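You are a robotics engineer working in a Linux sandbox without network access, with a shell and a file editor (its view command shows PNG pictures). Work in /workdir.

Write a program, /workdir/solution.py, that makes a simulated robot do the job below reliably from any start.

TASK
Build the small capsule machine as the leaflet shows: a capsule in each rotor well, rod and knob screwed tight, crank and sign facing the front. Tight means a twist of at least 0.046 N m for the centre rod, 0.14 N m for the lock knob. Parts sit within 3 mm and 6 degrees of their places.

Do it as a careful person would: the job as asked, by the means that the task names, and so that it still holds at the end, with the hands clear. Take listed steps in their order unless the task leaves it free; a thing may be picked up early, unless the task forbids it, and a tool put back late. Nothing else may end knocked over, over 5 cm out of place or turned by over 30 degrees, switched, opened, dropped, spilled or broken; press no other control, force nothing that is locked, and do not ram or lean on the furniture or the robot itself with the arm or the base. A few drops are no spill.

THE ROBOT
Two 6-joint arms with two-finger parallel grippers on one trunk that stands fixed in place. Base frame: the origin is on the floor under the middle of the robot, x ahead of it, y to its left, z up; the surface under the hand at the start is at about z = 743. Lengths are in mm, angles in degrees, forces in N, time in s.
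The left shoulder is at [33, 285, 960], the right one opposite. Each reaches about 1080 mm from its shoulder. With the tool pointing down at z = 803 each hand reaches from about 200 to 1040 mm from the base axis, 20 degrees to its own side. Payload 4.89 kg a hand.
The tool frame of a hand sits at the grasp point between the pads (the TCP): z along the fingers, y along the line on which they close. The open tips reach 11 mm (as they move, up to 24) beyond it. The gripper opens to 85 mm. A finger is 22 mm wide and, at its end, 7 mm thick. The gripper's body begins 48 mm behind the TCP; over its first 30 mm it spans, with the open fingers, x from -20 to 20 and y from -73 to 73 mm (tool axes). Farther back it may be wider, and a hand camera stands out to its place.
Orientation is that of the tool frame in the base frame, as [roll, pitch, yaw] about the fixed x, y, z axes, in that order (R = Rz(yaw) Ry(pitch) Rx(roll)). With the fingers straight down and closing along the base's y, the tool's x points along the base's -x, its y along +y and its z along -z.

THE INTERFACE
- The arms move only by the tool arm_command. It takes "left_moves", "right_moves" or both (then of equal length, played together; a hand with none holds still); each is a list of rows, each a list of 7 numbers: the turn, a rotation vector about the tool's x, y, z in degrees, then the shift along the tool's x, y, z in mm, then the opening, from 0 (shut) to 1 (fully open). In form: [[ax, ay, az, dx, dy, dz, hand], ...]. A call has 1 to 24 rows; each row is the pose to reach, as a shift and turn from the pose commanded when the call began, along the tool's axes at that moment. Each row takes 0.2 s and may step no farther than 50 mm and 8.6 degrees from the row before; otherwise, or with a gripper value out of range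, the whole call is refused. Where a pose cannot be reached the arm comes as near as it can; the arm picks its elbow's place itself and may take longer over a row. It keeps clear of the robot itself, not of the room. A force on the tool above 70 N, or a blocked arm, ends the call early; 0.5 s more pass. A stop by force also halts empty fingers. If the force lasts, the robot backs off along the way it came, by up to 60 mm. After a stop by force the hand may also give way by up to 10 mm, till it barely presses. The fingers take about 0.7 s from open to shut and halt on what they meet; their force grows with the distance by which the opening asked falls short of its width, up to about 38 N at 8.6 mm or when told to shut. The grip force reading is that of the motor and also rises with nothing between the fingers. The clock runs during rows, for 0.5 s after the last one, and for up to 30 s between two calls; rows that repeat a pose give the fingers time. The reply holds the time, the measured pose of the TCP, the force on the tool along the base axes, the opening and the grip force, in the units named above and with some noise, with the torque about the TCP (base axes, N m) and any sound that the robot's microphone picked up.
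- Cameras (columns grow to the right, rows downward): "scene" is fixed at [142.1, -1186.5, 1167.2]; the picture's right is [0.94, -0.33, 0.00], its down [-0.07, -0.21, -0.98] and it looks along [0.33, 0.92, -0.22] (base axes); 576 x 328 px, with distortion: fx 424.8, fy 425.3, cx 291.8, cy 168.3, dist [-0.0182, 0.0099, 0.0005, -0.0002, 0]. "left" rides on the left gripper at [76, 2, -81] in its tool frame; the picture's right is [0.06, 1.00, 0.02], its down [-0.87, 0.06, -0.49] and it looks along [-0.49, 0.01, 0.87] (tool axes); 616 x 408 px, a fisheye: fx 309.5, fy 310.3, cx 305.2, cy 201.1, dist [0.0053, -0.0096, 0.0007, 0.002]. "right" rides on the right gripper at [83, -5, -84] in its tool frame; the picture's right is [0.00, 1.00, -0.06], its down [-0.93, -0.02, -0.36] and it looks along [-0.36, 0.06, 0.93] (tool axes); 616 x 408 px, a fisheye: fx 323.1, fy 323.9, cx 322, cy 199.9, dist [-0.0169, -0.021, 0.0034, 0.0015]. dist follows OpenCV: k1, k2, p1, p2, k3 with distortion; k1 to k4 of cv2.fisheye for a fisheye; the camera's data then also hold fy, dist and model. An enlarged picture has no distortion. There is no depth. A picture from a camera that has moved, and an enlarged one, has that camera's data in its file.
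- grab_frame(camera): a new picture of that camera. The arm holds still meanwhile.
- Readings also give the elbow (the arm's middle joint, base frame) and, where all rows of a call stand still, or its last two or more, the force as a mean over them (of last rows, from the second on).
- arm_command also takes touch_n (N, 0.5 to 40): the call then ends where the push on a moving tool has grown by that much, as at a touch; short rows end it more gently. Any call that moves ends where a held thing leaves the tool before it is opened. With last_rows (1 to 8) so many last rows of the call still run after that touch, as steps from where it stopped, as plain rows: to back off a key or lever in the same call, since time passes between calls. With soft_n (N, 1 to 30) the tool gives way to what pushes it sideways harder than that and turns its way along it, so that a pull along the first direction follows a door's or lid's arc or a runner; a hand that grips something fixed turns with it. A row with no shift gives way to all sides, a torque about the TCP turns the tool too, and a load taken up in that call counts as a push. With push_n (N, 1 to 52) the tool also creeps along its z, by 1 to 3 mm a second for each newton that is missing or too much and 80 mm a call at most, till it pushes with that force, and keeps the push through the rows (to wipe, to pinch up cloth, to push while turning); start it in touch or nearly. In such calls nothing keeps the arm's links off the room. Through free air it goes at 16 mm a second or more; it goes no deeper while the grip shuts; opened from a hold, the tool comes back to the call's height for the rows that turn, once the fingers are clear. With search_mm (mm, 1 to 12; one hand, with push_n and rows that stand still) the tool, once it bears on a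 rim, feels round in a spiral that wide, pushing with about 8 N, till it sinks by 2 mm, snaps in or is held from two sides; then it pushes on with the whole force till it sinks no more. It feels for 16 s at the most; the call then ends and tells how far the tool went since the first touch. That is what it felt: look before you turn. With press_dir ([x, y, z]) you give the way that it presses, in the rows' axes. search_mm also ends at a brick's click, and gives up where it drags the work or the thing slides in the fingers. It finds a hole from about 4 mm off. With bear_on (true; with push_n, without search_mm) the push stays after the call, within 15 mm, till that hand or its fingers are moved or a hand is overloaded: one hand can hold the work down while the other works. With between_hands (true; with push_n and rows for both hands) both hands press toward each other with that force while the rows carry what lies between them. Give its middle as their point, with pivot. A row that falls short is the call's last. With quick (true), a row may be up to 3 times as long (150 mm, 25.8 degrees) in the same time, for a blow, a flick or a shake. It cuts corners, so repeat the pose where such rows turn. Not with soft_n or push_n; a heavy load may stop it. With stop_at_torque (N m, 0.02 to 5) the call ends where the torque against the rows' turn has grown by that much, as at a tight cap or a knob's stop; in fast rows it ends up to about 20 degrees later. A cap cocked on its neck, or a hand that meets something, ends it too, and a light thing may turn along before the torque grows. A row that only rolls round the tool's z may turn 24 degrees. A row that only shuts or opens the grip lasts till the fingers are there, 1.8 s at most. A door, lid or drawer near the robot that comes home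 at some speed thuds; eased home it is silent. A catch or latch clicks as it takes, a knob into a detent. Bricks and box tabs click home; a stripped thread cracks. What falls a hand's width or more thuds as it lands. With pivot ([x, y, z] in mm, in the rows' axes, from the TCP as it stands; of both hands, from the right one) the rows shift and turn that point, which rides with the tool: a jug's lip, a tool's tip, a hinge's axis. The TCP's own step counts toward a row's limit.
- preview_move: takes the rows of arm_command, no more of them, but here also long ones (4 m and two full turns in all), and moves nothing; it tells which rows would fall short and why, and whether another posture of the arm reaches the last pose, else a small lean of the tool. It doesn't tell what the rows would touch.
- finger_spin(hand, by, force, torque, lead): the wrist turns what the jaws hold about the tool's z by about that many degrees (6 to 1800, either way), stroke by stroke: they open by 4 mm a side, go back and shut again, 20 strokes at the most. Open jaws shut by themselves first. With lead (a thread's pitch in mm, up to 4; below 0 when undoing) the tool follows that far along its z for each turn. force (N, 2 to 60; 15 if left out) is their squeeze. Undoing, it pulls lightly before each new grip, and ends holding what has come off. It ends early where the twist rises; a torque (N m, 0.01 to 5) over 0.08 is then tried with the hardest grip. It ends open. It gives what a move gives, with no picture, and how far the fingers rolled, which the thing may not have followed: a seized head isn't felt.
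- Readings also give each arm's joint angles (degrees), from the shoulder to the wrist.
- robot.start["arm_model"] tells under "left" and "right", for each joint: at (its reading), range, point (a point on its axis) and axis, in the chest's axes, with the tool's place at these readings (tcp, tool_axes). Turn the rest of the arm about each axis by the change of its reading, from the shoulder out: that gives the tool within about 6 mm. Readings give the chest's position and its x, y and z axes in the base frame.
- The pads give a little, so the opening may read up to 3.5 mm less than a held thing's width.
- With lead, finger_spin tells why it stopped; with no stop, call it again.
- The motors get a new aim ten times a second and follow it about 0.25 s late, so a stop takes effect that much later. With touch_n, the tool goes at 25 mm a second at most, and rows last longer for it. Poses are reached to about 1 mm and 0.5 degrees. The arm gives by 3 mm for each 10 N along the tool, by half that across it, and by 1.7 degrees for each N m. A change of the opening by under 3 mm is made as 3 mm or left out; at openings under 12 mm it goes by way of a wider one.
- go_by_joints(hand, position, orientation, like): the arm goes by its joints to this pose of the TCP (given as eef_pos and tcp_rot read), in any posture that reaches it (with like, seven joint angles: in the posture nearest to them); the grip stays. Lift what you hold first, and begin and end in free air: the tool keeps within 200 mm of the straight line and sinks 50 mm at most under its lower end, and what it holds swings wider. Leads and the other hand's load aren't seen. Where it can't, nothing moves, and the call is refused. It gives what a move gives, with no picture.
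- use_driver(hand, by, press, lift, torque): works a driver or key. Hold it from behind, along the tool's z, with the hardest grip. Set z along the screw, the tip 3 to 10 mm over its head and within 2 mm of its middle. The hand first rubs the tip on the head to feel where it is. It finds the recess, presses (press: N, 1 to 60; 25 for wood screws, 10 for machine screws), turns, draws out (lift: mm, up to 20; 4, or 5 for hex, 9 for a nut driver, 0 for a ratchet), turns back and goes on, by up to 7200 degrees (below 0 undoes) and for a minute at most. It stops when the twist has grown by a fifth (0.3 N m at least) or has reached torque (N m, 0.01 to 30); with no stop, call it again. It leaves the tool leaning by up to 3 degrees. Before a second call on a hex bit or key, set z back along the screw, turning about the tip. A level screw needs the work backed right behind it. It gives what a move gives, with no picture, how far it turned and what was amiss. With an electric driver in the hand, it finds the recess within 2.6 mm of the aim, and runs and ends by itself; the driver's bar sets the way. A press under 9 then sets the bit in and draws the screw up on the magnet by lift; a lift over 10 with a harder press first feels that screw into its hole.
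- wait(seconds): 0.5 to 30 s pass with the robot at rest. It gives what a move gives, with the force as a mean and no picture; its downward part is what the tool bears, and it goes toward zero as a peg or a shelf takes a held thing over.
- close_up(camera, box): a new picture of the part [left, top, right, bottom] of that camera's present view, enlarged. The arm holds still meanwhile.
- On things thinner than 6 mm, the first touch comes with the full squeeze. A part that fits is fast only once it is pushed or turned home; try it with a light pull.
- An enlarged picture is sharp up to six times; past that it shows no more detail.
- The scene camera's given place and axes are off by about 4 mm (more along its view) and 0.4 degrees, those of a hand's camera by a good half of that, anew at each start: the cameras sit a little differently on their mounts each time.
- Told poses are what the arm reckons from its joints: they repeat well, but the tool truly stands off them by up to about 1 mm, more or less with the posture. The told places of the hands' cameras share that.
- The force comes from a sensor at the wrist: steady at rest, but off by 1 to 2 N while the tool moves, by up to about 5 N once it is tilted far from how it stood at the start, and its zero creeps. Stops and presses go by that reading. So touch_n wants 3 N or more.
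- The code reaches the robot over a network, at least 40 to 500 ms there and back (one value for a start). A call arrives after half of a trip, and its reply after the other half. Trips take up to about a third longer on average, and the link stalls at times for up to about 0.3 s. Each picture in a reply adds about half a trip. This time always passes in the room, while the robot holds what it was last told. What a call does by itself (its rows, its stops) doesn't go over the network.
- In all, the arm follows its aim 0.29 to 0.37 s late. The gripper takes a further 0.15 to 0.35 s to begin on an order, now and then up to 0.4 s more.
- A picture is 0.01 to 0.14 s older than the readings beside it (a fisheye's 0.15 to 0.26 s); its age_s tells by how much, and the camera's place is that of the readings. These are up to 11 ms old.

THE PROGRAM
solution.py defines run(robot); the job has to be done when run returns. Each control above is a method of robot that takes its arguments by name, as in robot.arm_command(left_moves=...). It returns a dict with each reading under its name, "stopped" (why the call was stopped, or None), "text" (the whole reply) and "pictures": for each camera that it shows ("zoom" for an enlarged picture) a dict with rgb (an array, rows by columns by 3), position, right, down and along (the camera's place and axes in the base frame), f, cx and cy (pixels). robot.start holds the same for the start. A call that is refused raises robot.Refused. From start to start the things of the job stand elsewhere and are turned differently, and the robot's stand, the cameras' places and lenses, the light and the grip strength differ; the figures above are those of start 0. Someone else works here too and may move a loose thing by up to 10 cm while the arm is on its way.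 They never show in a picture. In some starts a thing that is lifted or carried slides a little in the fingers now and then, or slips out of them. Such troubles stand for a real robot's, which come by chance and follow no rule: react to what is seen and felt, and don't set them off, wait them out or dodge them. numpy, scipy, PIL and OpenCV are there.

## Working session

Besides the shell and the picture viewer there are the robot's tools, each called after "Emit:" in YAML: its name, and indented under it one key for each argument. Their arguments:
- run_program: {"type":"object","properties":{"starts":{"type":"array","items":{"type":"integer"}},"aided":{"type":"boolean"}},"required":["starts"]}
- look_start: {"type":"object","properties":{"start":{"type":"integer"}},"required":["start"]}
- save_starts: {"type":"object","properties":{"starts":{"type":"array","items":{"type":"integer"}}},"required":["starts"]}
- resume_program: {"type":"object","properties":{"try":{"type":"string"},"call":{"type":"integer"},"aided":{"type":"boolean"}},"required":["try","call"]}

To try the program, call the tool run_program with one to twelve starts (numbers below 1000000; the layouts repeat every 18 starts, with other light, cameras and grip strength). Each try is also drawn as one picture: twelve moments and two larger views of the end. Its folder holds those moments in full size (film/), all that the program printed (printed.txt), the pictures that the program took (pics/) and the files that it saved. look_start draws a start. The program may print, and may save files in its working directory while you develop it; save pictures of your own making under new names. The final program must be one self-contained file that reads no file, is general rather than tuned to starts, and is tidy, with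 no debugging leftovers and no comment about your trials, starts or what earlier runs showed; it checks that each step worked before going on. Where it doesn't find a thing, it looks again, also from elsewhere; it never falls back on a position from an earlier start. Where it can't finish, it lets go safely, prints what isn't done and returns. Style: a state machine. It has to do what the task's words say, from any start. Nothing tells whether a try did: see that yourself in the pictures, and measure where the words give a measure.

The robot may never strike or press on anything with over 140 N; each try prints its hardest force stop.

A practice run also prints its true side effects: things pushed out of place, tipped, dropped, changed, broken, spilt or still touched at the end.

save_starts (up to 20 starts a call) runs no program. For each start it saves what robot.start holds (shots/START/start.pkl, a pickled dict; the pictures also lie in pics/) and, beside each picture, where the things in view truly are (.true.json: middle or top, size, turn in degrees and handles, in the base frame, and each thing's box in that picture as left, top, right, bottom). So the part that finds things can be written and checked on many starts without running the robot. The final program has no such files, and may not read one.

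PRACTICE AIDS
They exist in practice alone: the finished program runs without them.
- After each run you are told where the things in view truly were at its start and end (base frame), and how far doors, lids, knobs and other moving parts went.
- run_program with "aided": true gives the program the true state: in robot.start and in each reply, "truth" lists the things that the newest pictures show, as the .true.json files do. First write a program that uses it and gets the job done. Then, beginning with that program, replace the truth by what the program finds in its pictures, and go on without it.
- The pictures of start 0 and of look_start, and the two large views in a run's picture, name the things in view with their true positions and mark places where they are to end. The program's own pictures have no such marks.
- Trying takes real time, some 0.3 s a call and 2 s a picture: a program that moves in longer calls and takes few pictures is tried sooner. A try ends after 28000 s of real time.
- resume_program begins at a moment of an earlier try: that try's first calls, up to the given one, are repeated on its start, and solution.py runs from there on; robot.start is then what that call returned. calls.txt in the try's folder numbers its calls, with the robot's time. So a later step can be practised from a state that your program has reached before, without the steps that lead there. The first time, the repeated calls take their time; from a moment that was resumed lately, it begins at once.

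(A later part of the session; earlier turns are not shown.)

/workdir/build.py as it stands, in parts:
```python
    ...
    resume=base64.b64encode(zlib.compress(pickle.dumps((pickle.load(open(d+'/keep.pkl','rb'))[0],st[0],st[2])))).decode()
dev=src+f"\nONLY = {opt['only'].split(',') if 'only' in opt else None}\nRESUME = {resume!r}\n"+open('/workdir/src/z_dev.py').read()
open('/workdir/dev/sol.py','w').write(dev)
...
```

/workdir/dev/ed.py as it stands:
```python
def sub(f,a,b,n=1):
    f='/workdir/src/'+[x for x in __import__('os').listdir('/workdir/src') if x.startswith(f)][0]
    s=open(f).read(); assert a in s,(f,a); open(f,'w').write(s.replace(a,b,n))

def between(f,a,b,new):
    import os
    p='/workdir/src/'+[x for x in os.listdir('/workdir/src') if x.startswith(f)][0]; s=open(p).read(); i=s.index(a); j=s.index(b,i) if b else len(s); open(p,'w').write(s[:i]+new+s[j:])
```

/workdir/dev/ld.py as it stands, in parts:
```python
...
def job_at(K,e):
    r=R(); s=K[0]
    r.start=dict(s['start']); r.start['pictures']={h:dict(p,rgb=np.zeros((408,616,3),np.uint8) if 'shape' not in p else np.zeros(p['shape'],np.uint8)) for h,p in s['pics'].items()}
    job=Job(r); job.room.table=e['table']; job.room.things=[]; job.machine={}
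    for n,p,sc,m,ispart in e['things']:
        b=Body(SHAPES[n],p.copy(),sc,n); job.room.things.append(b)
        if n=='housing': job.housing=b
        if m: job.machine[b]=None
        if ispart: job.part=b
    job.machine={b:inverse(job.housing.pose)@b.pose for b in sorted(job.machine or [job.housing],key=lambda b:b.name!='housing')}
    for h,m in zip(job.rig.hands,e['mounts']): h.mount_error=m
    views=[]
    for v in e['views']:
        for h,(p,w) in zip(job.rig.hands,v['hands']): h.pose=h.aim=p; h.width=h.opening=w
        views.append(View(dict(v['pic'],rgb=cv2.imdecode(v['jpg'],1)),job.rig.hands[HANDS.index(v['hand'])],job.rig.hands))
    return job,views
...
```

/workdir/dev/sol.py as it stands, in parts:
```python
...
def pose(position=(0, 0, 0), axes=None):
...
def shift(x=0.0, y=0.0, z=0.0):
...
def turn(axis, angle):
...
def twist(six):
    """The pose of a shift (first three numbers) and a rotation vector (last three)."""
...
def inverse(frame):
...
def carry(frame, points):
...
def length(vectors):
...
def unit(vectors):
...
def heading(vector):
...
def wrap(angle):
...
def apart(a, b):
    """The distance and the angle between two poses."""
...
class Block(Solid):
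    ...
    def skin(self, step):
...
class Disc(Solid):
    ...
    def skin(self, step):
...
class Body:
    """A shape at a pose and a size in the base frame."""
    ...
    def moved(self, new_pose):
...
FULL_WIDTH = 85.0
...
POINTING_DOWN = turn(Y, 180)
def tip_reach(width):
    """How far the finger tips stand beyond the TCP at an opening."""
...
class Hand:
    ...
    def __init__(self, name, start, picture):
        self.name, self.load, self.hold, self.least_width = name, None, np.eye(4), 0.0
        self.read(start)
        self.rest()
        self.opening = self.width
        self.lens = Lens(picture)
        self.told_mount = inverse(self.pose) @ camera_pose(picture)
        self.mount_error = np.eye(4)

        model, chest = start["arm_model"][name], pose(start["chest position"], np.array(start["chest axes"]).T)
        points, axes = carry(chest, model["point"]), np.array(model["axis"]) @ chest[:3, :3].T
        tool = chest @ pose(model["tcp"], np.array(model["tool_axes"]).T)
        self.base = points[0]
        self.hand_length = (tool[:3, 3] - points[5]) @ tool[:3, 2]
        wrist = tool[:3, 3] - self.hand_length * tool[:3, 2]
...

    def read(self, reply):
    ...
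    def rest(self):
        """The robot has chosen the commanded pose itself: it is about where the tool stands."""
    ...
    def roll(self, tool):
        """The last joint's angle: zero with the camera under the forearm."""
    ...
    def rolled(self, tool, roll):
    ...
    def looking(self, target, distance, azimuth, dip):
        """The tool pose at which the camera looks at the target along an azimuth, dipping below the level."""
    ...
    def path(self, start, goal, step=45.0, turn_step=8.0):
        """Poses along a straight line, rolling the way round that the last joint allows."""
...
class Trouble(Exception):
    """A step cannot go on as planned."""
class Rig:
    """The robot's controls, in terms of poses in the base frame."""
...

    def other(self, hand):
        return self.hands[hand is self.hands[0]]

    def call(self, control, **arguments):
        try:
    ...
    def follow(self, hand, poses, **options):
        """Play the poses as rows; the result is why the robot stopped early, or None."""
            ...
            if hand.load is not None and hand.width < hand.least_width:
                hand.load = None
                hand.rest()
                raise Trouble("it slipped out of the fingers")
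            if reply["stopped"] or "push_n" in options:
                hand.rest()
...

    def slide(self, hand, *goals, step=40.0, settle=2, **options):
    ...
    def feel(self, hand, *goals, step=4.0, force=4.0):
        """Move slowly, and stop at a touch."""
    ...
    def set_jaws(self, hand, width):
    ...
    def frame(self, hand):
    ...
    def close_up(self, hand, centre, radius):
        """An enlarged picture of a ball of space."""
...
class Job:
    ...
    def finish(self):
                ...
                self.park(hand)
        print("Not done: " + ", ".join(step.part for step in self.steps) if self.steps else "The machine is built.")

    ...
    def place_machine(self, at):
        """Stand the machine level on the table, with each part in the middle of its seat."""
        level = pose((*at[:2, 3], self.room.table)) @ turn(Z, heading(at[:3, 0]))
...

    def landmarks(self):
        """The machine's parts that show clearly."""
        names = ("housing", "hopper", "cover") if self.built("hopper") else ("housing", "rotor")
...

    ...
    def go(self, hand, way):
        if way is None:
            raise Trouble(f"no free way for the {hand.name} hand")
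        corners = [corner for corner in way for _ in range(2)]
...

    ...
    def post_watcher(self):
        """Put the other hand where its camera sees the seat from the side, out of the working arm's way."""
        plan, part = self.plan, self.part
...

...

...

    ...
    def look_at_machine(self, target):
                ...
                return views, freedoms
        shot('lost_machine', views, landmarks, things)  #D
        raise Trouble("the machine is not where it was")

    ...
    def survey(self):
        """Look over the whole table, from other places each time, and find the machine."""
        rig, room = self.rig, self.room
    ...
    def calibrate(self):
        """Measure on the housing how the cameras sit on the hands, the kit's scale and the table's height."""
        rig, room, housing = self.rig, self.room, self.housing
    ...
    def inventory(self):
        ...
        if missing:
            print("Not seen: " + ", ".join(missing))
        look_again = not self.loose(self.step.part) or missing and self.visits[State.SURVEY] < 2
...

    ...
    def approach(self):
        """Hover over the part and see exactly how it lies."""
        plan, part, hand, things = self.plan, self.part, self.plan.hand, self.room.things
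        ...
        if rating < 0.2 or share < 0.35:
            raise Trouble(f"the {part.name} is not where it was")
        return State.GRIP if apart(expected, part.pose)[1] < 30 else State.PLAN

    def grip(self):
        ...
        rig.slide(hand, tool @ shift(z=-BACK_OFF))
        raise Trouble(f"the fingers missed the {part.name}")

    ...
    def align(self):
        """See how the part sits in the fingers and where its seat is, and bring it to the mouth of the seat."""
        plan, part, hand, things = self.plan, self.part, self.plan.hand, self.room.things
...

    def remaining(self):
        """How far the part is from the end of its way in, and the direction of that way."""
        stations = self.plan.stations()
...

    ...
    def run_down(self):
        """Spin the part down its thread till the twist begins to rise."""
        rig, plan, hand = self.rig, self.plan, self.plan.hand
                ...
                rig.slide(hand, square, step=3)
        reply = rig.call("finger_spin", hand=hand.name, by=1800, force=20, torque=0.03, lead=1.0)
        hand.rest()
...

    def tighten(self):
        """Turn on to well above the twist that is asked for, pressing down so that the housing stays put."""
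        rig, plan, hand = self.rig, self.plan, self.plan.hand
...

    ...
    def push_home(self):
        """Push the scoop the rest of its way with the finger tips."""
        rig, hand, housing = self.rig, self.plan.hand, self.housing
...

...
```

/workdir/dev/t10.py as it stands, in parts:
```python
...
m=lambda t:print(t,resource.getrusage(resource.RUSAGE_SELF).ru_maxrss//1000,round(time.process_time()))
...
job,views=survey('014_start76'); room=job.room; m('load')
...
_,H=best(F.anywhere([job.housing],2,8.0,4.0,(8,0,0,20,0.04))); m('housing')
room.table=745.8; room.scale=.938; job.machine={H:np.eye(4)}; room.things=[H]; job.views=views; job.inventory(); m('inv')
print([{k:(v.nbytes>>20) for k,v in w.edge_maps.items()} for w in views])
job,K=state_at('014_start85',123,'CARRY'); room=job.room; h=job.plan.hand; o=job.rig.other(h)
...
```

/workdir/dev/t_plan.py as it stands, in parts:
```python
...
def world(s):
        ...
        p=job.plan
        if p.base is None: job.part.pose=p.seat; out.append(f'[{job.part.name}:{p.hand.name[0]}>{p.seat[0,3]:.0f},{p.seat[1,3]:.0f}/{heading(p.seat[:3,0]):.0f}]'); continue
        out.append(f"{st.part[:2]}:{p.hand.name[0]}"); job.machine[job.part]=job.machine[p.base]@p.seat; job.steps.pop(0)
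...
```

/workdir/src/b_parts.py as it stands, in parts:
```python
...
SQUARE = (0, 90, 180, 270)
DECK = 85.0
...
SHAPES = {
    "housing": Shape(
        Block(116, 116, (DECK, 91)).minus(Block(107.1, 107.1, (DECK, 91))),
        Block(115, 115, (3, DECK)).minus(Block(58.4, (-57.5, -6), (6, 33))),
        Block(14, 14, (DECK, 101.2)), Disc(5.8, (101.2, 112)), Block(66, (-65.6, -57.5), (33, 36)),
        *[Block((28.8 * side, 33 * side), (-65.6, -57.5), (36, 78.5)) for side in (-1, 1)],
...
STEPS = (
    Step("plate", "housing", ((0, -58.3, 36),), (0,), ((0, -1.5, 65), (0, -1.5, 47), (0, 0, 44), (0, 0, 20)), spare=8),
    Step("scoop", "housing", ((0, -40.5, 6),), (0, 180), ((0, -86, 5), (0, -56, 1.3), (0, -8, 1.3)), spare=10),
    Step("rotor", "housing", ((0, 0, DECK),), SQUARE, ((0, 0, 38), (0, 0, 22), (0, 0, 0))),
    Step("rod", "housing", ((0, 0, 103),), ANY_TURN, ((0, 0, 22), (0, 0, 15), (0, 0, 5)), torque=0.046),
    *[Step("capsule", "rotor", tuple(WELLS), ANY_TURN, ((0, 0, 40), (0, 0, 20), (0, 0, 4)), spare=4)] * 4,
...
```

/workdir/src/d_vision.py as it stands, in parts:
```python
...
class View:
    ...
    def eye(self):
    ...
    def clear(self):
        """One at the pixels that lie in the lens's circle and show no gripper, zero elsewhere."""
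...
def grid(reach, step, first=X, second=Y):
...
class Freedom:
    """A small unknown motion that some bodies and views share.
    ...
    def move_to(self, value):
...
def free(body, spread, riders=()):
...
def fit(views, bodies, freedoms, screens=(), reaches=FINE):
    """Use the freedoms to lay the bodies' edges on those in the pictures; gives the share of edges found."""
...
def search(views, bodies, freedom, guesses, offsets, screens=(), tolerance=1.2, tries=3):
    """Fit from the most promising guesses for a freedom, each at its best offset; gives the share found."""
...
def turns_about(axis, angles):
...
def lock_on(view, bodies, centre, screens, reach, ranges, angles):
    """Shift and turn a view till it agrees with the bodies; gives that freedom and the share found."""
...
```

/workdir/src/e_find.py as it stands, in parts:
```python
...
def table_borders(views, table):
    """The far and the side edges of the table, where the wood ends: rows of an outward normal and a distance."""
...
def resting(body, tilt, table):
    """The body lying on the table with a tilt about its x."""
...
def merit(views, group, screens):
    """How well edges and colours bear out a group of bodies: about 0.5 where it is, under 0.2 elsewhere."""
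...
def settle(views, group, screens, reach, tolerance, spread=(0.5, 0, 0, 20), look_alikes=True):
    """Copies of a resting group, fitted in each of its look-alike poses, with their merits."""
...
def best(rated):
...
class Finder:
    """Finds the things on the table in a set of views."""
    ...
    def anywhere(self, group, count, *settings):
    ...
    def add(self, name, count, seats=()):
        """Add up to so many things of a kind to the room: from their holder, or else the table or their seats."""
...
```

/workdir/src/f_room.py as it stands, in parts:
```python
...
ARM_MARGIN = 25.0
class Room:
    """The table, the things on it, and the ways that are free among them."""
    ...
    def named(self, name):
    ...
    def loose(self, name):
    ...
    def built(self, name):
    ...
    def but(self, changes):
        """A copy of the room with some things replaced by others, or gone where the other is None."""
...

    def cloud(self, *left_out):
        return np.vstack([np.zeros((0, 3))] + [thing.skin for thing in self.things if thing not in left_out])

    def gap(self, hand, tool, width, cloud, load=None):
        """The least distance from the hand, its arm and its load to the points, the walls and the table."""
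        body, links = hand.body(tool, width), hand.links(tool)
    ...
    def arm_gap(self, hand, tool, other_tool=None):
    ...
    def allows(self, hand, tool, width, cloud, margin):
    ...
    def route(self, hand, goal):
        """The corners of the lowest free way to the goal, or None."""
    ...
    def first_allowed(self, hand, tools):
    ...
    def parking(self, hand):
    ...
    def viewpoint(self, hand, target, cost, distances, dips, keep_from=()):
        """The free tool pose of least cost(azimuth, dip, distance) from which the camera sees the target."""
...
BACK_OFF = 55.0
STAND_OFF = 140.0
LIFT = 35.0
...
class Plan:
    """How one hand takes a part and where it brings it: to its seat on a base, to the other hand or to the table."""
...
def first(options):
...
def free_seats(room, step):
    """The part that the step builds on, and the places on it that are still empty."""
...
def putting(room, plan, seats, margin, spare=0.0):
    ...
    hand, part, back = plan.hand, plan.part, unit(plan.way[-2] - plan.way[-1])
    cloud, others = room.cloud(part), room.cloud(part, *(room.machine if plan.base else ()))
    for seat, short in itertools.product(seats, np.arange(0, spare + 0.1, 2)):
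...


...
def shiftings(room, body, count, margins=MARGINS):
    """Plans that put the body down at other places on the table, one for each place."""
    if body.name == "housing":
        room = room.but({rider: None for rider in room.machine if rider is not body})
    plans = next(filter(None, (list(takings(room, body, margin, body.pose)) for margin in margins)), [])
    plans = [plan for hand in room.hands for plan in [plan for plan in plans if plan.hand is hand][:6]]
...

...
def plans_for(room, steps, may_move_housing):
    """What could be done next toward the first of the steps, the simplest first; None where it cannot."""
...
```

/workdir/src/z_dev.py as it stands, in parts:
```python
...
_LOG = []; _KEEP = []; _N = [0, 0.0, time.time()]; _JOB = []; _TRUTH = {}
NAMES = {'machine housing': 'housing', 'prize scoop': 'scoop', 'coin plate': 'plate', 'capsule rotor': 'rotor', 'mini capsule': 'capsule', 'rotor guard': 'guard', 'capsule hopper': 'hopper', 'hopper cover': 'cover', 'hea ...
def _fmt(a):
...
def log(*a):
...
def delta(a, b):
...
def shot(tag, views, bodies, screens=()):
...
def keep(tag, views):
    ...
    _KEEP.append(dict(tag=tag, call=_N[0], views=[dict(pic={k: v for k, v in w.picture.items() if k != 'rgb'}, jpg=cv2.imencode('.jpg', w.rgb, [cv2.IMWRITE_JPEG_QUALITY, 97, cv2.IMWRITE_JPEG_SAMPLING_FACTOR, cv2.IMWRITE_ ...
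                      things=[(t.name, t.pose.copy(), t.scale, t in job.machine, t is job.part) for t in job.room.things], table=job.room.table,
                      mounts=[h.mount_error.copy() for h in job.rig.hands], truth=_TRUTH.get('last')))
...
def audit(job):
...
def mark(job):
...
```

```bash
cd /workdir/dev; python3 - <<'EOF'
from ed import *
sub('f_','''    def cloud(self, *left_out):
''','''    def cloud(self, *left_out):
        """Points on all things but those left out; the machine counts as one thing."""
        if any(thing in self.machine for thing in left_out):
            left_out += tuple(self.machine)
''')
sub('f_','''    if body.name == "housing":
        room = room.but({rider: None for rider in room.machine if rider is not body})
''','')
sub('f_','room.cloud(part, *(room.machine if plan.base else ()))','room.cloud(part, plan.base)')
sub('c_','''
    def other(self, hand):
        return self.hands[hand is self.hands[0]]
''','''        self.hands[1].other, self.hands[0].other = self.hands
''')
sub('c_','self.name, self.load, self.hold, self.least_width = name, None, np.eye(4), 0.0','self.name, self.other = name, None\n        self.load, self.hold, self.least_width = None, np.eye(4), 0.0')
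s=open('/workdir/src/z_dev.py').read().replace('job.machine','job.room.machine').replace('t is job.part','bool(job.plan) and t is job.part'); open('/workdir/src/z_dev.py','w').write(s)
EOF
cat > /workdir/src/g_job.py <<'EOF'


# ---------------------------------------------------------------- the job

class State(enum.Enum):
    SURVEY = enum.auto()
    CALIBRATE = enum.auto()
    INVENTORY = enum.auto()
    PLAN = enum.auto()
    APPROACH = enum.auto()
    GRIP = enum.auto()
    CARRY = enum.auto()
    SET_DOWN = enum.auto()
    HAND_OVER = enum.auto()
    ALIGN = enum.auto()
    INSERT = enum.auto()
    RUN_DOWN = enum.auto()
    TIGHTEN = enum.auto()
    RELEASE = enum.auto()
    PUSH_HOME = enum.auto()
    CHECK = enum.auto()
    INSPECT = enum.auto()
    RECOVER = enum.auto()
    END = enum.auto()


TOLD_TABLE_HEIGHT = 743.0
MOST_VISITS = {State.SURVEY: 7, State.PLAN: 14, State.ALIGN: 12, State.RUN_DOWN: 10, State.PUSH_HOME: 4,
               State.RECOVER: 6}  # for each step


class Job:
    def __init__(self, robot):
        self.rig = Rig(robot)
        self.room = Room(self.rig.hands, TOLD_TABLE_HEIGHT)
        self.housing = Body(SHAPES["housing"], shift(z=TOLD_TABLE_HEIGHT), 0.96, "housing")
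        self.room.machine[self.housing] = np.eye(4)
        self.state, self.steps, self.visits = State.SURVEY, list(STEPS), collections.Counter()
        self.views, self.calibrated = [], False
        self.plan = self.taken_from = self.watcher = None
        self.handlers = {
            State.SURVEY: self.survey, State.CALIBRATE: self.calibrate, State.INVENTORY: self.inventory,
            State.PLAN: self.make_plan, State.APPROACH: self.approach, State.GRIP: self.grip,
            State.CARRY: self.bring, State.SET_DOWN: self.set_down, State.HAND_OVER: self.hand_over,
            State.ALIGN: self.align, State.INSERT: self.insert, State.RUN_DOWN: self.run_down,
            State.TIGHTEN: self.tighten, State.RELEASE: self.release, State.PUSH_HOME: self.push_home,
            State.CHECK: self.check, State.INSPECT: self.inspect, State.RECOVER: self.recover}

    def run(self):
        while self.state is not State.END:
            mark(self)  #D
            self.visits[self.state] += 1
            if self.visits[self.state] > MOST_VISITS.get(self.state, 20):
                break
            try:
                self.state = self.handlers[self.state]()
            except Trouble as trouble:
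                print(f"{self.state.name}: {trouble}")
                log('TROUBLE', trouble)  #D
                self.state = State.RECOVER
        self.finish()

    def finish(self):
        for tidy, hand in itertools.product((self.put_down, self.park), self.rig.hands):
            with contextlib.suppress(Trouble):
                tidy(hand)
        if self.state is State.END:
            print("The machine is built.")
        else:
            print("Not done: " + (", ".join(step.part for step in self.steps) or "the last check of the scoop"))

    @property
    def step(self):
        return self.steps[0]

    @property
    def part(self):
        return self.plan.part

    def place_machine(self, at):
        """Stand the machine level on the table, with each part in the middle of its seat."""
        level = pose((*at[:2, 3], self.room.table)) @ turn(Z, heading(at[:3, 0]))
        for body, seat in self.room.machine.items():
            body.pose = level @ seat

    def landmarks(self):
        """The machine's parts that show clearly."""
        names = ("housing", "hopper", "cover") if self.room.built("hopper") else ("housing", "rotor")
        return [body for body in self.room.machine if body.name in names]

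    # ------------------------------------------------------------ moving

    def travel(self, hand, goal):
        way = self.room.route(hand, goal)
        if (way is None or self.room.arm_gap(hand, goal) < ARM_MARGIN) and hand.other.load is None:
            self.go(hand.other, self.room.route(hand.other, self.room.parking(hand.other)))
            self.watcher = None
            way = self.room.route(hand, goal)
        self.go(hand, way)

    def go(self, hand, way):
        if way is None:
            raise Trouble(f"no free way for the {hand.name} hand")
        corners = [corner for corner in way for _ in range(2)]
        stopped = self.rig.slide(hand, *corners, step=20 if hand.load else 40, settle=1)
        if not stopped and 3 < apart(hand.pose, way[-1])[0] < 30:
            stopped = self.rig.slide(hand, way[-1])
        if stopped or apart(hand.pose, way[-1])[0] > 3:
            raise Trouble(f"the {hand.name} hand did not arrive: {stopped or 'out of reach'}")

    def park(self, hand):
        self.travel(hand, self.room.parking(hand))

    def let_go(self, hand, rise=BACK_OFF):
        hand.load = None
        self.rig.set_jaws(hand, hand.width + 9)
        self.rig.slide(hand, hand.aim @ shift(z=-rise), step=15)

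    def put_down(self, hand):
        """Put what the hand holds where it was taken, or else on a free spot, or else straight down."""
        room, part = self.room, hand.load
        if part is None:
            return
        cloud = room.cloud(part)
        tools = [spot @ inverse(hand.hold) for spot in (self.taken_from, *room.places(resting(part, 0, room.table), 4))]
        tool = first(tool for tool in tools if room.allows(hand, shift(z=4) @ tool, hand.width + 9, cloud, 0))
        with contextlib.suppress(Trouble):
            if tool is not None:
                self.travel(hand, shift(z=LIFT) @ tool)
        if hand.load is not None:
            self.rig.feel(hand, shift(z=room.table - part.skin[:, 2].min()) @ hand.aim)
            self.let_go(hand)

    def post_watcher(self):
        """Put the other hand where its camera sees the seat from the side, out of the working arm's way."""
        plan, part, hand, post = self.plan, self.part, self.plan.hand.other, None
        if plan.base:
            stations = plan.stations()
            take, put = shift(z=BACK_OFF) @ plan.tool(part.pose), plan.tool(stations[0])
            busy = [take, *plan.hand.path(shift(z=100) @ take, put, 100, 45), plan.tool(stations[-1])]
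            if self.step.torque:
                busy += [put @ turn(Z, angle) for angle in range(45, 360, 45)]
            target = stations[-2][:3, 3]
            own = heading(target - (put @ plan.hand.mount)[:3, 3])
            facing = heading(self.housing.pose[:3, 1])

            def cost(azimuth, dip, distance):
                behind = max(0, abs(wrap(azimuth - facing)) - 60) / 30 * (part.name in ("plate", "scoop"))
                return np.cos(np.radians(azimuth - own)) ** 2 + behind + distance / 200 + dip / 40

            post = self.room.viewpoint(hand, target, cost, (260, 320, 390, 470), (25, 35, 48), busy)
        hand.opening = FULL_WIDTH
        self.travel(hand, self.room.parking(hand) if post is None else post)
        self.watcher = None if post is None else hand

    # ------------------------------------------------------------ looking

    def look_from(self, hand, target, azimuths, dip, distance):
        """Bring the camera as near as may be to one of the azimuths, a dip and a distance; tells if it got there."""
        def cost(azimuth, steep, far):
            return (np.abs(wrap(azimuth - np.array(azimuths))).min() + abs(steep - dip)) / 30 + far / 60

        post = self.room.viewpoint(hand, target, cost, distance + np.array([0, 60, 130]), (35, 50, 65, 85),
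                                   [hand.other.pose])
        if post is not None:
            hand.opening = FULL_WIDTH
            self.travel(hand, post)
        return post is not None

    def look_at_machine(self, target, hands=None):
        """Close-ups from the hands, with the machine laid on them in the first hand's reckoning."""
        self.place_machine(self.housing.pose)
        views = [self.rig.close_up(hand, target, 90) for hand in hands or (self.plan.hand, self.watcher) if hand]
        keep(self.state.name.lower() + '_' + self.part.name, views)  #D
        landmarks, centre, things = self.landmarks(), self.housing.world((0, 0, DECK)), self.room.things
        before = self.housing.pose  #D
        for reach, angles in ((6, (-1.5, 0, 1.5)), (18, range(-39, 40, 3))):
            locks, shares = zip(*[lock_on(view, landmarks, centre, things, reach, (0,), angles) for view in views])
            for lock, share in zip(locks, shares):
                if share < 0.5:
                    lock.move_to(np.zeros(7))
                lock.spread = (1.2, 1.2, 1.2, 0.15, 0.15, 0.15) if lock is not locks[0] else ()
            if max(shares) >= 0.5:
                freedoms = [Freedom(dict.fromkeys(self.room.machine, pose(centre)), (20, 20, 1, 0, 0, 30)), *locks]
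                share = fit(views, landmarks, freedoms, things, (1.5, 1.2, 1.0, 0.6))
                log('machine', shares, share, delta(before, self.housing.pose)[[0, 1, 2, 5]], locks[-1].value[:3])  #D
                return views, freedoms
        shot('lost_machine', views, landmarks, things)  #D
        raise Trouble("the machine is not where it was")

    def see_in_fingers(self, hand, views):
        """Find how the load has slid between the pads; gives that freedom."""
        part = hand.load
        before = part.pose  #D
        grip = Freedom({part: hand.pose @ shift(z=15)}, (6, 0.7, 6, 0.7, 8, 0.7))
        share = search(views, [part], grip, turns_about(Y, range(-16, 17, 2) if part.name != "capsule" else (0,)),
                       grid(10, 1.0, hand.pose[:3, 0], hand.pose[:3, 2]), self.room.things)
        log('in hand', share, merit(views, [part], self.room.things), delta(before, part.pose))  #D
        grip.spread = (6, 1.5, 6, 1.5, 8, 1.5)
        return grip

    def seating(self, part, seat, views, outward):
        """Lay the part on the views near its seat; gives how far off it is, in mm and degrees."""
        part.pose = seated = self.housing.pose @ seat
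        spread = (3, 3, 3) if part.name == "capsule" else (3, 3, 3, 1, 1, 1)
        share = search(views, [part], free(part, spread), [()], np.outer(np.arange(25), outward), self.room.things)
        log('SEATED', part.name, share, merit(views, [part], self.room.things), delta(seated, part.pose))  #D
        shot('check_' + part.name, views, [*self.landmarks(), part], self.room.things)  #D
        if share < 0.33:
            raise Trouble(f"the {part.name} is not on its seat")
        return apart(seated, part.pose)

    # ------------------------------------------------------------ states: finding the things

    def survey(self):
        """Look over the whole table, from other places each time, and find the machine."""
        rig, room = self.rig, self.room
        for hand in rig.hands:
            hand.opening = FULL_WIDTH
        self.place_machine(self.housing.pose)
        views = self.views = [rig.frame(hand) for hand in rig.hands if room.borders is None]
        stagger = (0, -1, 1)[(self.visits[State.SURVEY] - 1) % 3]
        for ahead, aside, dip in ((820, 0.4, 60), (820, 0.9, 60), (450, 0.9, 75), (450, 0.4, 75)):
            if not self.calibrated and views:
                room.borders = table_borders(views, room.table)
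            for hand in rig.hands:
                spots = [np.array([hand.base[0] + ahead + 50 * stagger, share * hand.base[1], room.table])
                         for share in np.arange(aside, 0.2, -0.1)]
                post = room.first_allowed(hand, [hand.looking(spot, 460 / np.sin(np.radians(dip)), 20 * stagger, dip)
                                                 for spot in spots])
                if post is not None:
                    self.travel(hand, post)
                    views.append(rig.frame(hand))
        keep('survey', views)  #D
        finder, known, room.things = Finder(views, room), room.things, room.named("leaflet")
        if not room.things:
            rating, leaflet = finder.leaflet()
            log('leaflet', rating, room.borders[:, 3])  #D
            room.things += [leaflet] * int(rating > 0.2)
        settings = (5.0, 2.0) if self.calibrated else (8.0, 4.0, (8, 0, 0, 20, 0.04))
        rating, housing = best(finder.anywhere(self.landmarks(), 2, *settings))
        log('housing', rating, housing and (housing.pose[:3, 3], heading(housing.pose[:3, 0]), housing.scale))  #D
        if rating < 0.15:
            room.things = known or room.things
            return State.SURVEY
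        room.things += room.machine
        if not self.calibrated:
            self.housing.pose, self.housing.scale = housing.pose, housing.scale
            return State.CALIBRATE
        self.place_machine(housing.pose)
        return State.INVENTORY

    def calibrate(self):
        """Measure on the housing how the cameras sit on the hands, the kit's scale and the table's height."""
        rig, room, housing = self.rig, self.room, self.housing
        target, views = housing.world((0, 0, 70)), []
        for hand in rig.hands:
            self.park(hand.other)
            for side, dip, distance in ((-85, 50, 250), (0, 85, 230), (0, 70, 450), (85, 50, 250)):
                if self.look_from(hand, target, [heading(target - hand.base) + side], dip, distance):
                    views.append(rig.close_up(hand, target, 95))
        keep('calib', views)  #D
        locks = {view: lock_on(view, [housing], target, (), 12, range(-20, 21, 4), (0,)) for view in views}
        views = [view for view, (_, share) in locks.items() if share > 0.55]
        log('locks', [share for _, share in locks.values()])  #D
        if any(sum(view.hand is hand for view in views) < 2 for hand in rig.hands):
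            return State.SURVEY
        housing.pose = max((housing.pose @ turn(Z, angle) for angle in SQUARE),
                           key=lambda turned: merit(views, [housing.moved(turned)], ()))
        postures = [locks[view][0] for view in views]
        for posture in postures:
            posture.spread = (0.35, 0.35, 0.35, 0.1, 0.1, 0.1)
        mounts = [Freedom({view: view.pose for view in views + self.views if view.hand is hand},
                          (2, 2, 5, 0.25, 0.25, 0.25)) for hand in rig.hands]
        share = fit(views, [housing], [free(housing, (9, 9, 9, 0, 0, 5, 0.04)), *mounts, *postures], (),
                    (1, 1, 1, 0.7, 0.5))
        log('calib', share, housing.scale, housing.pose[:3, 3], [m.value[:6] for m in mounts], heading(housing.pose[:3, 0]))  #D
        if share < 0.6:
            return State.SURVEY
        for hand, mount in zip(rig.hands, mounts):
            hand.mount_error = twist(mount.value)
        room.table, room.scale, self.calibrated = housing.pose[2, 3], housing.scale, True
        return State.INVENTORY

    def inventory(self):
        room, finder = self.room, Finder(self.views, self.room)
        needed, seats = collections.Counter(["capsule holder", "sign holder"] + [step.part for step in self.steps]), {}
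        for step in self.steps[:1]:
            base, places = free_seats(room, step)
            seats[step.part] = [base.pose @ pose(place) for place in places]
        for name in ("cover", "rotor", "scoop", "guard", "capsule holder", "sign holder", "capsule", "knob",
                     "hopper", "plate", "sign", "rod"):
            if needed[name]:
                finder.add(name, needed[name], seats.get(name, ()))
        audit(self)  #D
        self.views = []
        if room.front is None:
            room.front = (room.cloud() @ room.borders[0, :3]).min()
        missing = [name for name, count in needed.items() if len(room.loose(name)) < count]
        if missing:
            print("Not seen: " + ", ".join(missing))
        return State.SURVEY if missing and self.visits[State.SURVEY] < 2 else State.PLAN

    def make_plan(self):
        self.place_machine(self.housing.pose)
        if not self.steps:
            return State.INSPECT
        if not self.room.loose(self.step.part):
            return State.SURVEY
        plan = first(plans_for(self.room, self.steps, self.visits[State.SET_DOWN] < 2))
        if plan is None:
            raise Trouble(f"no hand can bring the {self.step.part} to its seat")
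        log('plan', plan.part.name, plan.hand.name, 'seat' if plan.base else 'over' if plan.onward else plan.seat[:2, 3], plan.grasp.cost, plan.opening, plan.way[-1])  #D
        self.plan = plan
        return State.APPROACH

    # ------------------------------------------------------------ states: taking and carrying

    def approach(self):
        """Hover over the part and see exactly how it lies."""
        plan, part, hand, things = self.plan, self.part, self.plan.hand, self.room.things
        self.post_watcher()
        views, face, lying = [], heading(part.pose[:3, 1]), part.pose[2, 2] < 0.99
        if (lying or part.name == "sign") and self.look_from(hand, part.middle, (face, face + 180), 55, 200):
            views.append(self.rig.close_up(hand, part.middle, part.radius + 25))
        hand.opening = plan.opening
        self.travel(hand, plan.tool(part.pose) @ shift(z=-BACK_OFF))
        views.append(self.rig.close_up(hand, part.middle, part.radius + 25))
        keep('hover_' + part.name, views)  #D
        rated = settle(views, [part], things, 10, 1.2, (0.7, 0, 0, 20), lying or part.name in ("sign", "knob"))
        rating, seen = best([(1.1 * rated[0][0], rated[0][1]), *rated])
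        expected, part.pose = part.pose, seen.pose
        share = fit(views[-1:], [part], [free(part, (0.3, 0.3, 0.1, 0, 0, 0.3))], things, (1, 0.7, 0.5))
        log('hover', [r for r, _ in rated], share, delta(expected, part.pose))  #D
        shot('hover_' + part.name, views, [part], things)  #D
        if rating < 0.2 or share < 0.35:
            raise Trouble(f"the {part.name} is not where it was")
        self.taken_from = part.pose
        return State.GRIP if apart(expected, part.pose)[1] < 30 else State.PLAN

    def grip(self):
        rig, plan, part, hand = self.rig, self.plan, self.part, self.plan.hand
        hold, tool = plan.grasp.hold(part.scale), plan.tool(part.pose)
        rig.slide(hand, tool @ shift(z=-BACK_OFF + 5), settle=0)
        rig.feel(hand, tool, step=5)
        if apart(hand.pose, tool)[0] < 2.5:
            rig.set_jaws(hand, plan.width - 6 if part.name == "capsule" else 0)
        log('grip', hand.width, plan.width, delta(tool, hand.pose)[:3], hand.force)  #D
        if not max(1.0, plan.width - 3.5) < hand.width < plan.width + 2:
            rig.set_jaws(hand, plan.opening)
            rig.slide(hand, tool @ shift(z=-STAND_OFF if hand.other.load else -BACK_OFF))
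            raise Trouble(f"the fingers missed the {part.name}")
        seen = inverse(hand.pose) @ part.pose
        hand.take(part, pose((seen[:3, 3] - hold[:3, 3]) * (1, 0, 1)) @ hold)
        if hand.other.load:
            self.let_go(hand.other, STAND_OFF)
            self.post_watcher()
        elif plan.base and length(np.linspace(*plan.stations()[-2:], 20)[:, :3, 3] - part.pose[:3, 3]).min() < 8:
            return State.ALIGN
        else:
            rig.slide(hand, shift(z=LIFT) @ hand.aim, step=10, settle=0)
        return State.CARRY

    def bring(self):
        plan, hand = self.plan, self.plan.hand
        self.travel(hand, plan.stations()[0] @ inverse(hand.hold))
        return State.ALIGN if plan.base else State.HAND_OVER if plan.onward else State.SET_DOWN

    def set_down(self):
        plan, hand = self.plan, self.plan.hand
        self.rig.feel(hand, shift(z=-0.5) @ plan.seat @ inverse(hand.hold))
        self.let_go(hand)
        self.part.pose = plan.seat
        return State.PLAN

    def hand_over(self):
        """Bring the free hand before the part that the other holds out, and see how the part sits there."""
        plan = self.plan = self.plan.onward
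        part, hand = self.part, plan.hand
        hand.opening = plan.opening
        self.travel(hand, plan.tool(part.pose) @ shift(z=-STAND_OFF))
        self.rig.slide(hand, plan.tool(part.pose) @ shift(z=-BACK_OFF), step=20)
        views = [self.rig.close_up(h, part.middle, part.radius + 25) for h in (hand.other, hand)]
        keep('over_' + part.name, views)  #D
        self.see_in_fingers(hand.other, views)
        before = part.pose  #D
        share = fit(views[-1:], [part], [free(part, (0.7, 0.7, 0.7))], (), (1.5, 1, 0.7, 0.5))
        log('offered', share, delta(before, part.pose))  #D
        shot('over_' + part.name, views, [part])  #D
        hand.other.hold = inverse(hand.other.pose) @ part.pose
        return State.GRIP

    # ------------------------------------------------------------ states: fitting

    def align(self):
        """See how the part sits in the fingers and where its seat is, and bring it to the mouth of the seat."""
        plan, part, hand, things = self.plan, self.part, self.plan.hand, self.room.things
        if self.watcher is None:
            self.post_watcher()
        for look in range(2):
            views, freedoms = self.look_at_machine(plan.stations()[-2][:3, 3])
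            freedoms.append(self.see_in_fingers(hand, views))
            if plan.base is not self.housing:
                freedoms.append(free(plan.base, (0.3, 0.3, 0.2, 0, 0, 0.5)))
            fit(views, [*self.landmarks(), part], freedoms, things, (1.5, 1.0, 0.6, 0.5))
            shot('work_' + part.name, views, [*self.landmarks(), part], things)  #D
            hand.hold = inverse(hand.pose) @ part.pose
            if part.name == "capsule":
                hand.hold = pose(carry(inverse(hand.pose), part.middle), plan.grasp.hold(part.scale)[:3, :3]) @ pose(
                    -part.shape.middle * part.scale)
            if look == 0:
                self.rig.feel(hand, *[station @ inverse(hand.hold) for station in plan.stations()[:-1]], step=6)
        return State.INSERT

    def remaining(self):
        """How far the part is from the end of its way in, and the direction of that way."""
        stations = self.plan.stations()
        inward = unit(stations[-1][:3, 3] - stations[-2][:3, 3])
        return (stations[-1][:3, 3] - self.part.pose[:3, 3]) @ inward, inward

    def insert(self):
        """Ease the part in, feeling round where it bears on a rim; a screw that resists a light pull has caught."""
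        rig, plan, hand, step = self.rig, self.plan, self.plan.hand, self.step
        tools, near = [station @ inverse(hand.hold) for station in plan.stations()], 2.7 + step.spare
        rig.feel(hand, tools[-2], tools[-1], step=2.5, force=5)
        left, inward = self.remaining()
        log('insert', left, delta(plan.stations()[-1], self.part.pose)[:3], hand.force)  #D
        if left > near:
            rig.follow(hand, [hand.aim] * 2, push_n=8, search_mm=3, press_dir=list(inward @ hand.aim[:3, :3]))
            left, inward = self.remaining()
            log('search', left, delta(plan.stations()[-1], self.part.pose), hand.force)  #D
        mouth = pose((tools[-2][:3, 3] - hand.aim[:3, 3]) @ inward * inward) @ hand.aim
        if left <= near or step.torque and rig.feel(hand, mouth, step=2, force=3):
            return State.RUN_DOWN if step.torque else State.RELEASE
        rig.slide(hand, mouth, tools[0], step=8)
        if self.visits[State.ALIGN] % 4 == 0:
            raise Trouble(f"the {step.part} does not go in")
        return State.ALIGN

    def run_down(self):
        """Spin the part down its thread till the twist begins to rise."""
        rig, plan, hand = self.rig, self.plan, self.plan.hand
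        if hand.load is not None:
            hand.load, square = None, plan.tool(self.part.pose)
            if length((square - hand.pose)[:2, 3]) > 1.2 or apart(square, hand.pose)[1] > 1.5:
                rig.set_jaws(hand, hand.width + 6)
                rig.slide(hand, square, step=3)
        reply = rig.call("finger_spin", hand=hand.name, by=1800, force=20, torque=0.03, lead=1.0)
        hand.rest()
        hand.opening = hand.width
        return State.TIGHTEN if reply["stopped"] else State.RUN_DOWN

    def tighten(self):
        """Turn on to well above the twist that is asked for, pressing down so that the housing stays put."""
        rig, plan, hand, asked = self.rig, self.plan, self.plan.hand, self.step.torque
        height = plan.tool(plan.base.pose @ plan.seat)[2, 3] + 2
        rig.slide(hand, hand.rolled(shift(z=height - hand.aim[2, 3]) @ hand.aim, -140))
        unloaded, twists = hand.torque[2], []
        rig.set_jaws(hand, 0)
        while hand.roll(hand.aim) < 140 and (len(twists) < 8 or max(twists[-3:]) > 0.04):
            rows = [hand.aim @ turn(Z, angle) for angle in (0, 0, 2, 4, 6, 8)]
            rig.follow(hand, rows, push_n=5 + 60 * asked)
            twists.append(hand.torque[2] - unloaded)
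            log('twist', twists[-1], hand.force, hand.pose[:3, 3])  #D
            if sum(reading > 1.7 * asked + 0.05 for reading in twists[-3:]) >= 2:
                return State.RELEASE
        return State.RELEASE if np.median(twists[-5:]) > 1.2 * asked else State.RUN_DOWN

    def release(self):
        self.let_go(self.plan.hand, 100 if self.part.name in ("capsule", "guard") else BACK_OFF)
        return State.PUSH_HOME if self.part.name == "scoop" else State.CHECK

    def push_home(self):
        """Push the scoop the rest of its way with the finger tips."""
        rig, room, housing, width = self.rig, self.room, self.housing, 20
        inward, face, cloud = housing.pose[:3, 1], housing.world((0, -74.5, 19)), room.cloud()
        homes = [pose(face, (housing.pose @ turn(X, lean))[:3, :3]) @ shift(y=-10) @ turn(Z, roll) @ POINTING_DOWN
                 @ shift(z=1 - tip_reach(width)) for lean in (20, 30, 40) for roll in (90, -90)]
        ways = [(hand, [pose(-28 * inward) @ home @ shift(z=-BACK_OFF), pose(-28 * inward) @ home, home])
                for hand in rig.hands for home in homes]
        ways.sort(key=lambda way: sum(apart(way[0].pose, way[1][0])))
        for hand, (above, before, home) in ways:
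            if (all(room.allows(hand, tool, width, cloud, 2) for tool in (above, before))
                    and room.allows(hand, home, width, cloud[cloud[:, 2] > face[2] + 15], 1)):
                hand.opening = width
                self.travel(hand, above)
                rig.slide(hand, before, step=15)
                rig.feel(hand, pose(inward) @ home, step=2, force=3)
                log('push', (hand.pose[:3, 3] - home[:3, 3]) @ inward)  #D
                rig.slide(hand, before, above, step=15)
                return State.CHECK if self.steps else State.INSPECT
        raise Trouble("no hand can push the scoop home")

    def check(self):
        part, plan = self.part, self.plan
        seat = self.room.machine[plan.base] @ plan.seat
        part.pose = self.housing.pose @ seat
        views, _ = self.look_at_machine(part.pose[:3, 3])
        distance, angle = self.seating(part, seat, views, -self.remaining()[1])
        if distance > 2.7 or angle > 5:
            return State.PUSH_HOME if part.name == "scoop" else State.PLAN
        self.room.machine[part] = pose(seat[:3, 3])
        self.steps.pop(0)
        self.visits.clear()
        return State.PLAN

    def inspect(self):
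        """See that the scoop, which nothing holds, is still home."""
        scoop = self.room.built("scoop")[0]
        face, inward = self.housing.world((0, -70, 25)), self.housing.pose[:3, 1]
        for hand in sorted(self.rig.hands, key=lambda hand: hand.base @ inward):
            self.park(hand.other)
            if self.look_from(hand, face, heading(inward) + np.array([-60, 60]), 35, 260):
                views, _ = self.look_at_machine(face, [hand])
                if self.seating(scoop, self.room.machine[scoop], views, -inward)[0] > 2.2:
                    return State.PUSH_HOME
                break
        return State.END

    def recover(self):
        for hand in self.rig.hands:
            self.put_down(hand)
        return State.SURVEY


def run(robot):
    Job(robot).run()
EOF
cd /workdir/dev; python3 - <<'EOF'
from ed import *
sub('c_','''                hand.load = None
                hand.rest()
                raise Trouble("it slipped out of the fingers")''','''                lost, hand.load = hand.load, None
                hand.rest()
                raise Trouble(f"the {lost.name} slipped out of the fingers")''')
sub('b_','((0, -40.5, 6),)','((0, -41.2, 6),)')
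s=open('ld.py').read().replace('job.machine','job.room.machine').replace("if ispart: job.part=b","if ispart: job.plan=Plan(b,None,None)"); open('ld.py','w').write(s)
for f in ('t6.py','t10.py'):
    s=open(f).read().replace('job.machine','job.room.machine'); open(f,'w').write(s)
s=open('t_plan.py').read().replace('job.machine','job.room.machine')
s=s.replace("        if p.base is None: job.part.pose=p.seat;","        if p.onward: out.append('<over>'); p=job.plan=p.onward\n        if p.base is None: job.visits[State.SET_DOWN]+=1; job.part.pose=p.seat;").replace("job.room.machine[p.base]@p.seat;","pose((job.room.machine[p.base]@p.seat)[:3,3]); job.visits.clear();")
open('t_plan.py','w').write(s)
EOF
cd ..; python3 build.py; cd dev; export OMP_NUM_THREADS=1
timeout 550 python3 t_plan.py 0 1 2 3 4 5 6 7 8 > /tmp/a.txt 2>&1 &
timeout 550 python3 t_plan.py 17 9 10 11 12 13 14 15 16 > /tmp/b.txt 2>&1; wait; cat /tmp/a.txt /tmp/b.txt
```

```text
0 pl:r sc:l ro:l ro:l ca:l ca:l ca:l ca:l gu:l ho:r co:r kn:l si:r 6
1 [housing:l>577,38/131] pl:r sc:l ro:l ro:l ca:l ca:l ca:l ca:l gu:l ho:r co:r kn:l si:r 5
2 [housing:l>697,-38/59] pl:r [scoop:l>520,-40/-126] sc:r ro:l ro:l ca:l ca:l ca:l ca:l gu:r ho:r co:r kn:l si:r 8
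3 [housing:l>617,-118/60] pl:r sc:r ro:r ro:r ca:r ca:r ca:l ca:l gu:r ho:r co:r kn:l si:r 8
4 [housing:r>762,-197/-41] pl:r sc:r ro:r ro:r ca:r ca:r ca:r ca:r gu:r ho:r co:r kn:r si:r 7
5 [housing:l>543,201/-68] pl:r sc:l ro:r ro:l ca:l ca:l ca:l ca:l gu:r ho:r co:l kn:l si:r 5
6 [housing:l>576,-20/92] pl:r sc:l ro:r ro:l ca:l ca:l ca:l ca:l gu:l ho:r co:l kn:r si:r 5
7 pl:r sc:l ro:l ro:l ca:l ca:l ca:l ca:l gu:r ho:r co:r kn:l si:r 3
8 pl:r sc:r ro:l ro:r ca:l ca:l ca:l ca:l gu:l ho:r co:r kn:r si:r 4
17 [housing:l>662,97/-141] pl:r sc:l ro:r ro:l ca:l ca:l ca:l ca:l gu:l ho:l co:l kn:l si:r 9
9 pl:r sc:l ro:r ro:r ca:l ca:l ca:l ca:l gu:r ho:r co:r kn:l si:r 4
10 [housing:l>758,23/38] pl:r sc:r ro:r ro:l ca:l ca:l ca:l ca:l gu:l ho:l co:l kn:l si:r 6
11 [housing:r>600,-36/-6] pl:r sc:r ro:l ro:r ca:r ca:r ca:r ca:l gu:r ho:r co:r kn:l si:r 8
12 pl:r sc:r ro:l ro:l ca:l ca:l ca:l ca:l gu:l ho:r co:r kn:l si:r 3
13 [housing:l>637,122/65] pl:l sc:l ro:l ro:l ca:l ca:l ca:l ca:l gu:l ho:r co:r kn:l si:r 8
14 [housing:l>760,-44/174] pl:r [scoop:l>500,-40/-125] sc:l ro:l ro:l ca:l ca:l ca:l ca:l gu:l ho:r co:r kn:l si:r 11
15 [housing:l>583,-42/-115] pl:r sc:l ro:l ro:l ca:l ca:l ca:l ca:l gu:l ho:r co:r kn:l si:r 10
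16 pl:r sc:r ro:r ro:r ca:l ca:l ca:r ca:r gu:l ho:r co:r kn:l si:r 5
```

```bash
cd /workdir; ls; wc -l src/*.py; cat build.py; ls runs
```

```text
build.py
dev
pics
runs
shots
solution.py
src
start0
   306 src/a_geom.py
   151 src/b_parts.py
   212 src/c_arm.py
   276 src/d_vision.py
   220 src/e_find.py
   373 src/f_room.py
   527 src/g_job.py
    98 src/z_dev.py
  2163 total
"""build.py [final | offline | only=a,b | resume=RUNDIR:CALL | extra=FILE]: joins src/ into solution.py (and dev/sol.py)."""
import glob,sys,pickle,zlib,base64
fs=sorted(glob.glob('/workdir/src/[a-y]_*.py')); src=''.join(open(f).read() for f in fs)
opt=dict(a.split('=') for a in sys.argv if '=' in a); resume=None
if 'resume' in opt:
    d,n=opt['resume'].split(':'); d=glob.glob(f'/workdir/runs/{d}*')[0]
    st=[s for s in pickle.load(open(d+'/states.pkl','rb')) if s[0]==int(n)][0]; print('resume',d,st[:2])
    resume=base64.b64encode(zlib.compress(pickle.dumps((pickle.load(open(d+'/keep.pkl','rb'))[0],st[0],st[2])))).decode()
dev=src+f"\nONLY = {opt['only'].split(',') if 'only' in opt else None}\nRESUME = {resume!r}\n"+open('/workdir/src/z_dev.py').read()
open('/workdir/dev/sol.py','w').write(dev)
if 'extra' in opt: dev+=open(opt['extra']).read()
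if 'final' in sys.argv: out=''.join(l for l in src.splitlines(True) if not l.rstrip().endswith('#D'))
else: out=dev
if 'offline' not in sys.argv: open('/workdir/solution.py','w').write(out)
compile(out,'solution.py','exec')
002_start1
003_start1
004_start1
006_start1
007_start1
008_start12
008_start7
009_start12
009_start7
010_start12
011_start12
012_start36
012_start37
012_start38
012_start39
012_start40
012_start41
012_start42
012_start44
012_start45
012_start46
012_start47
012_start49
013_start54
013_start56
013_start59
013_start61
014_start73
014_start75
014_start76
014_start80
014_start81
014_start82
014_start83
014_start84
014_start85
014_start86
014_start87
014_start88
```

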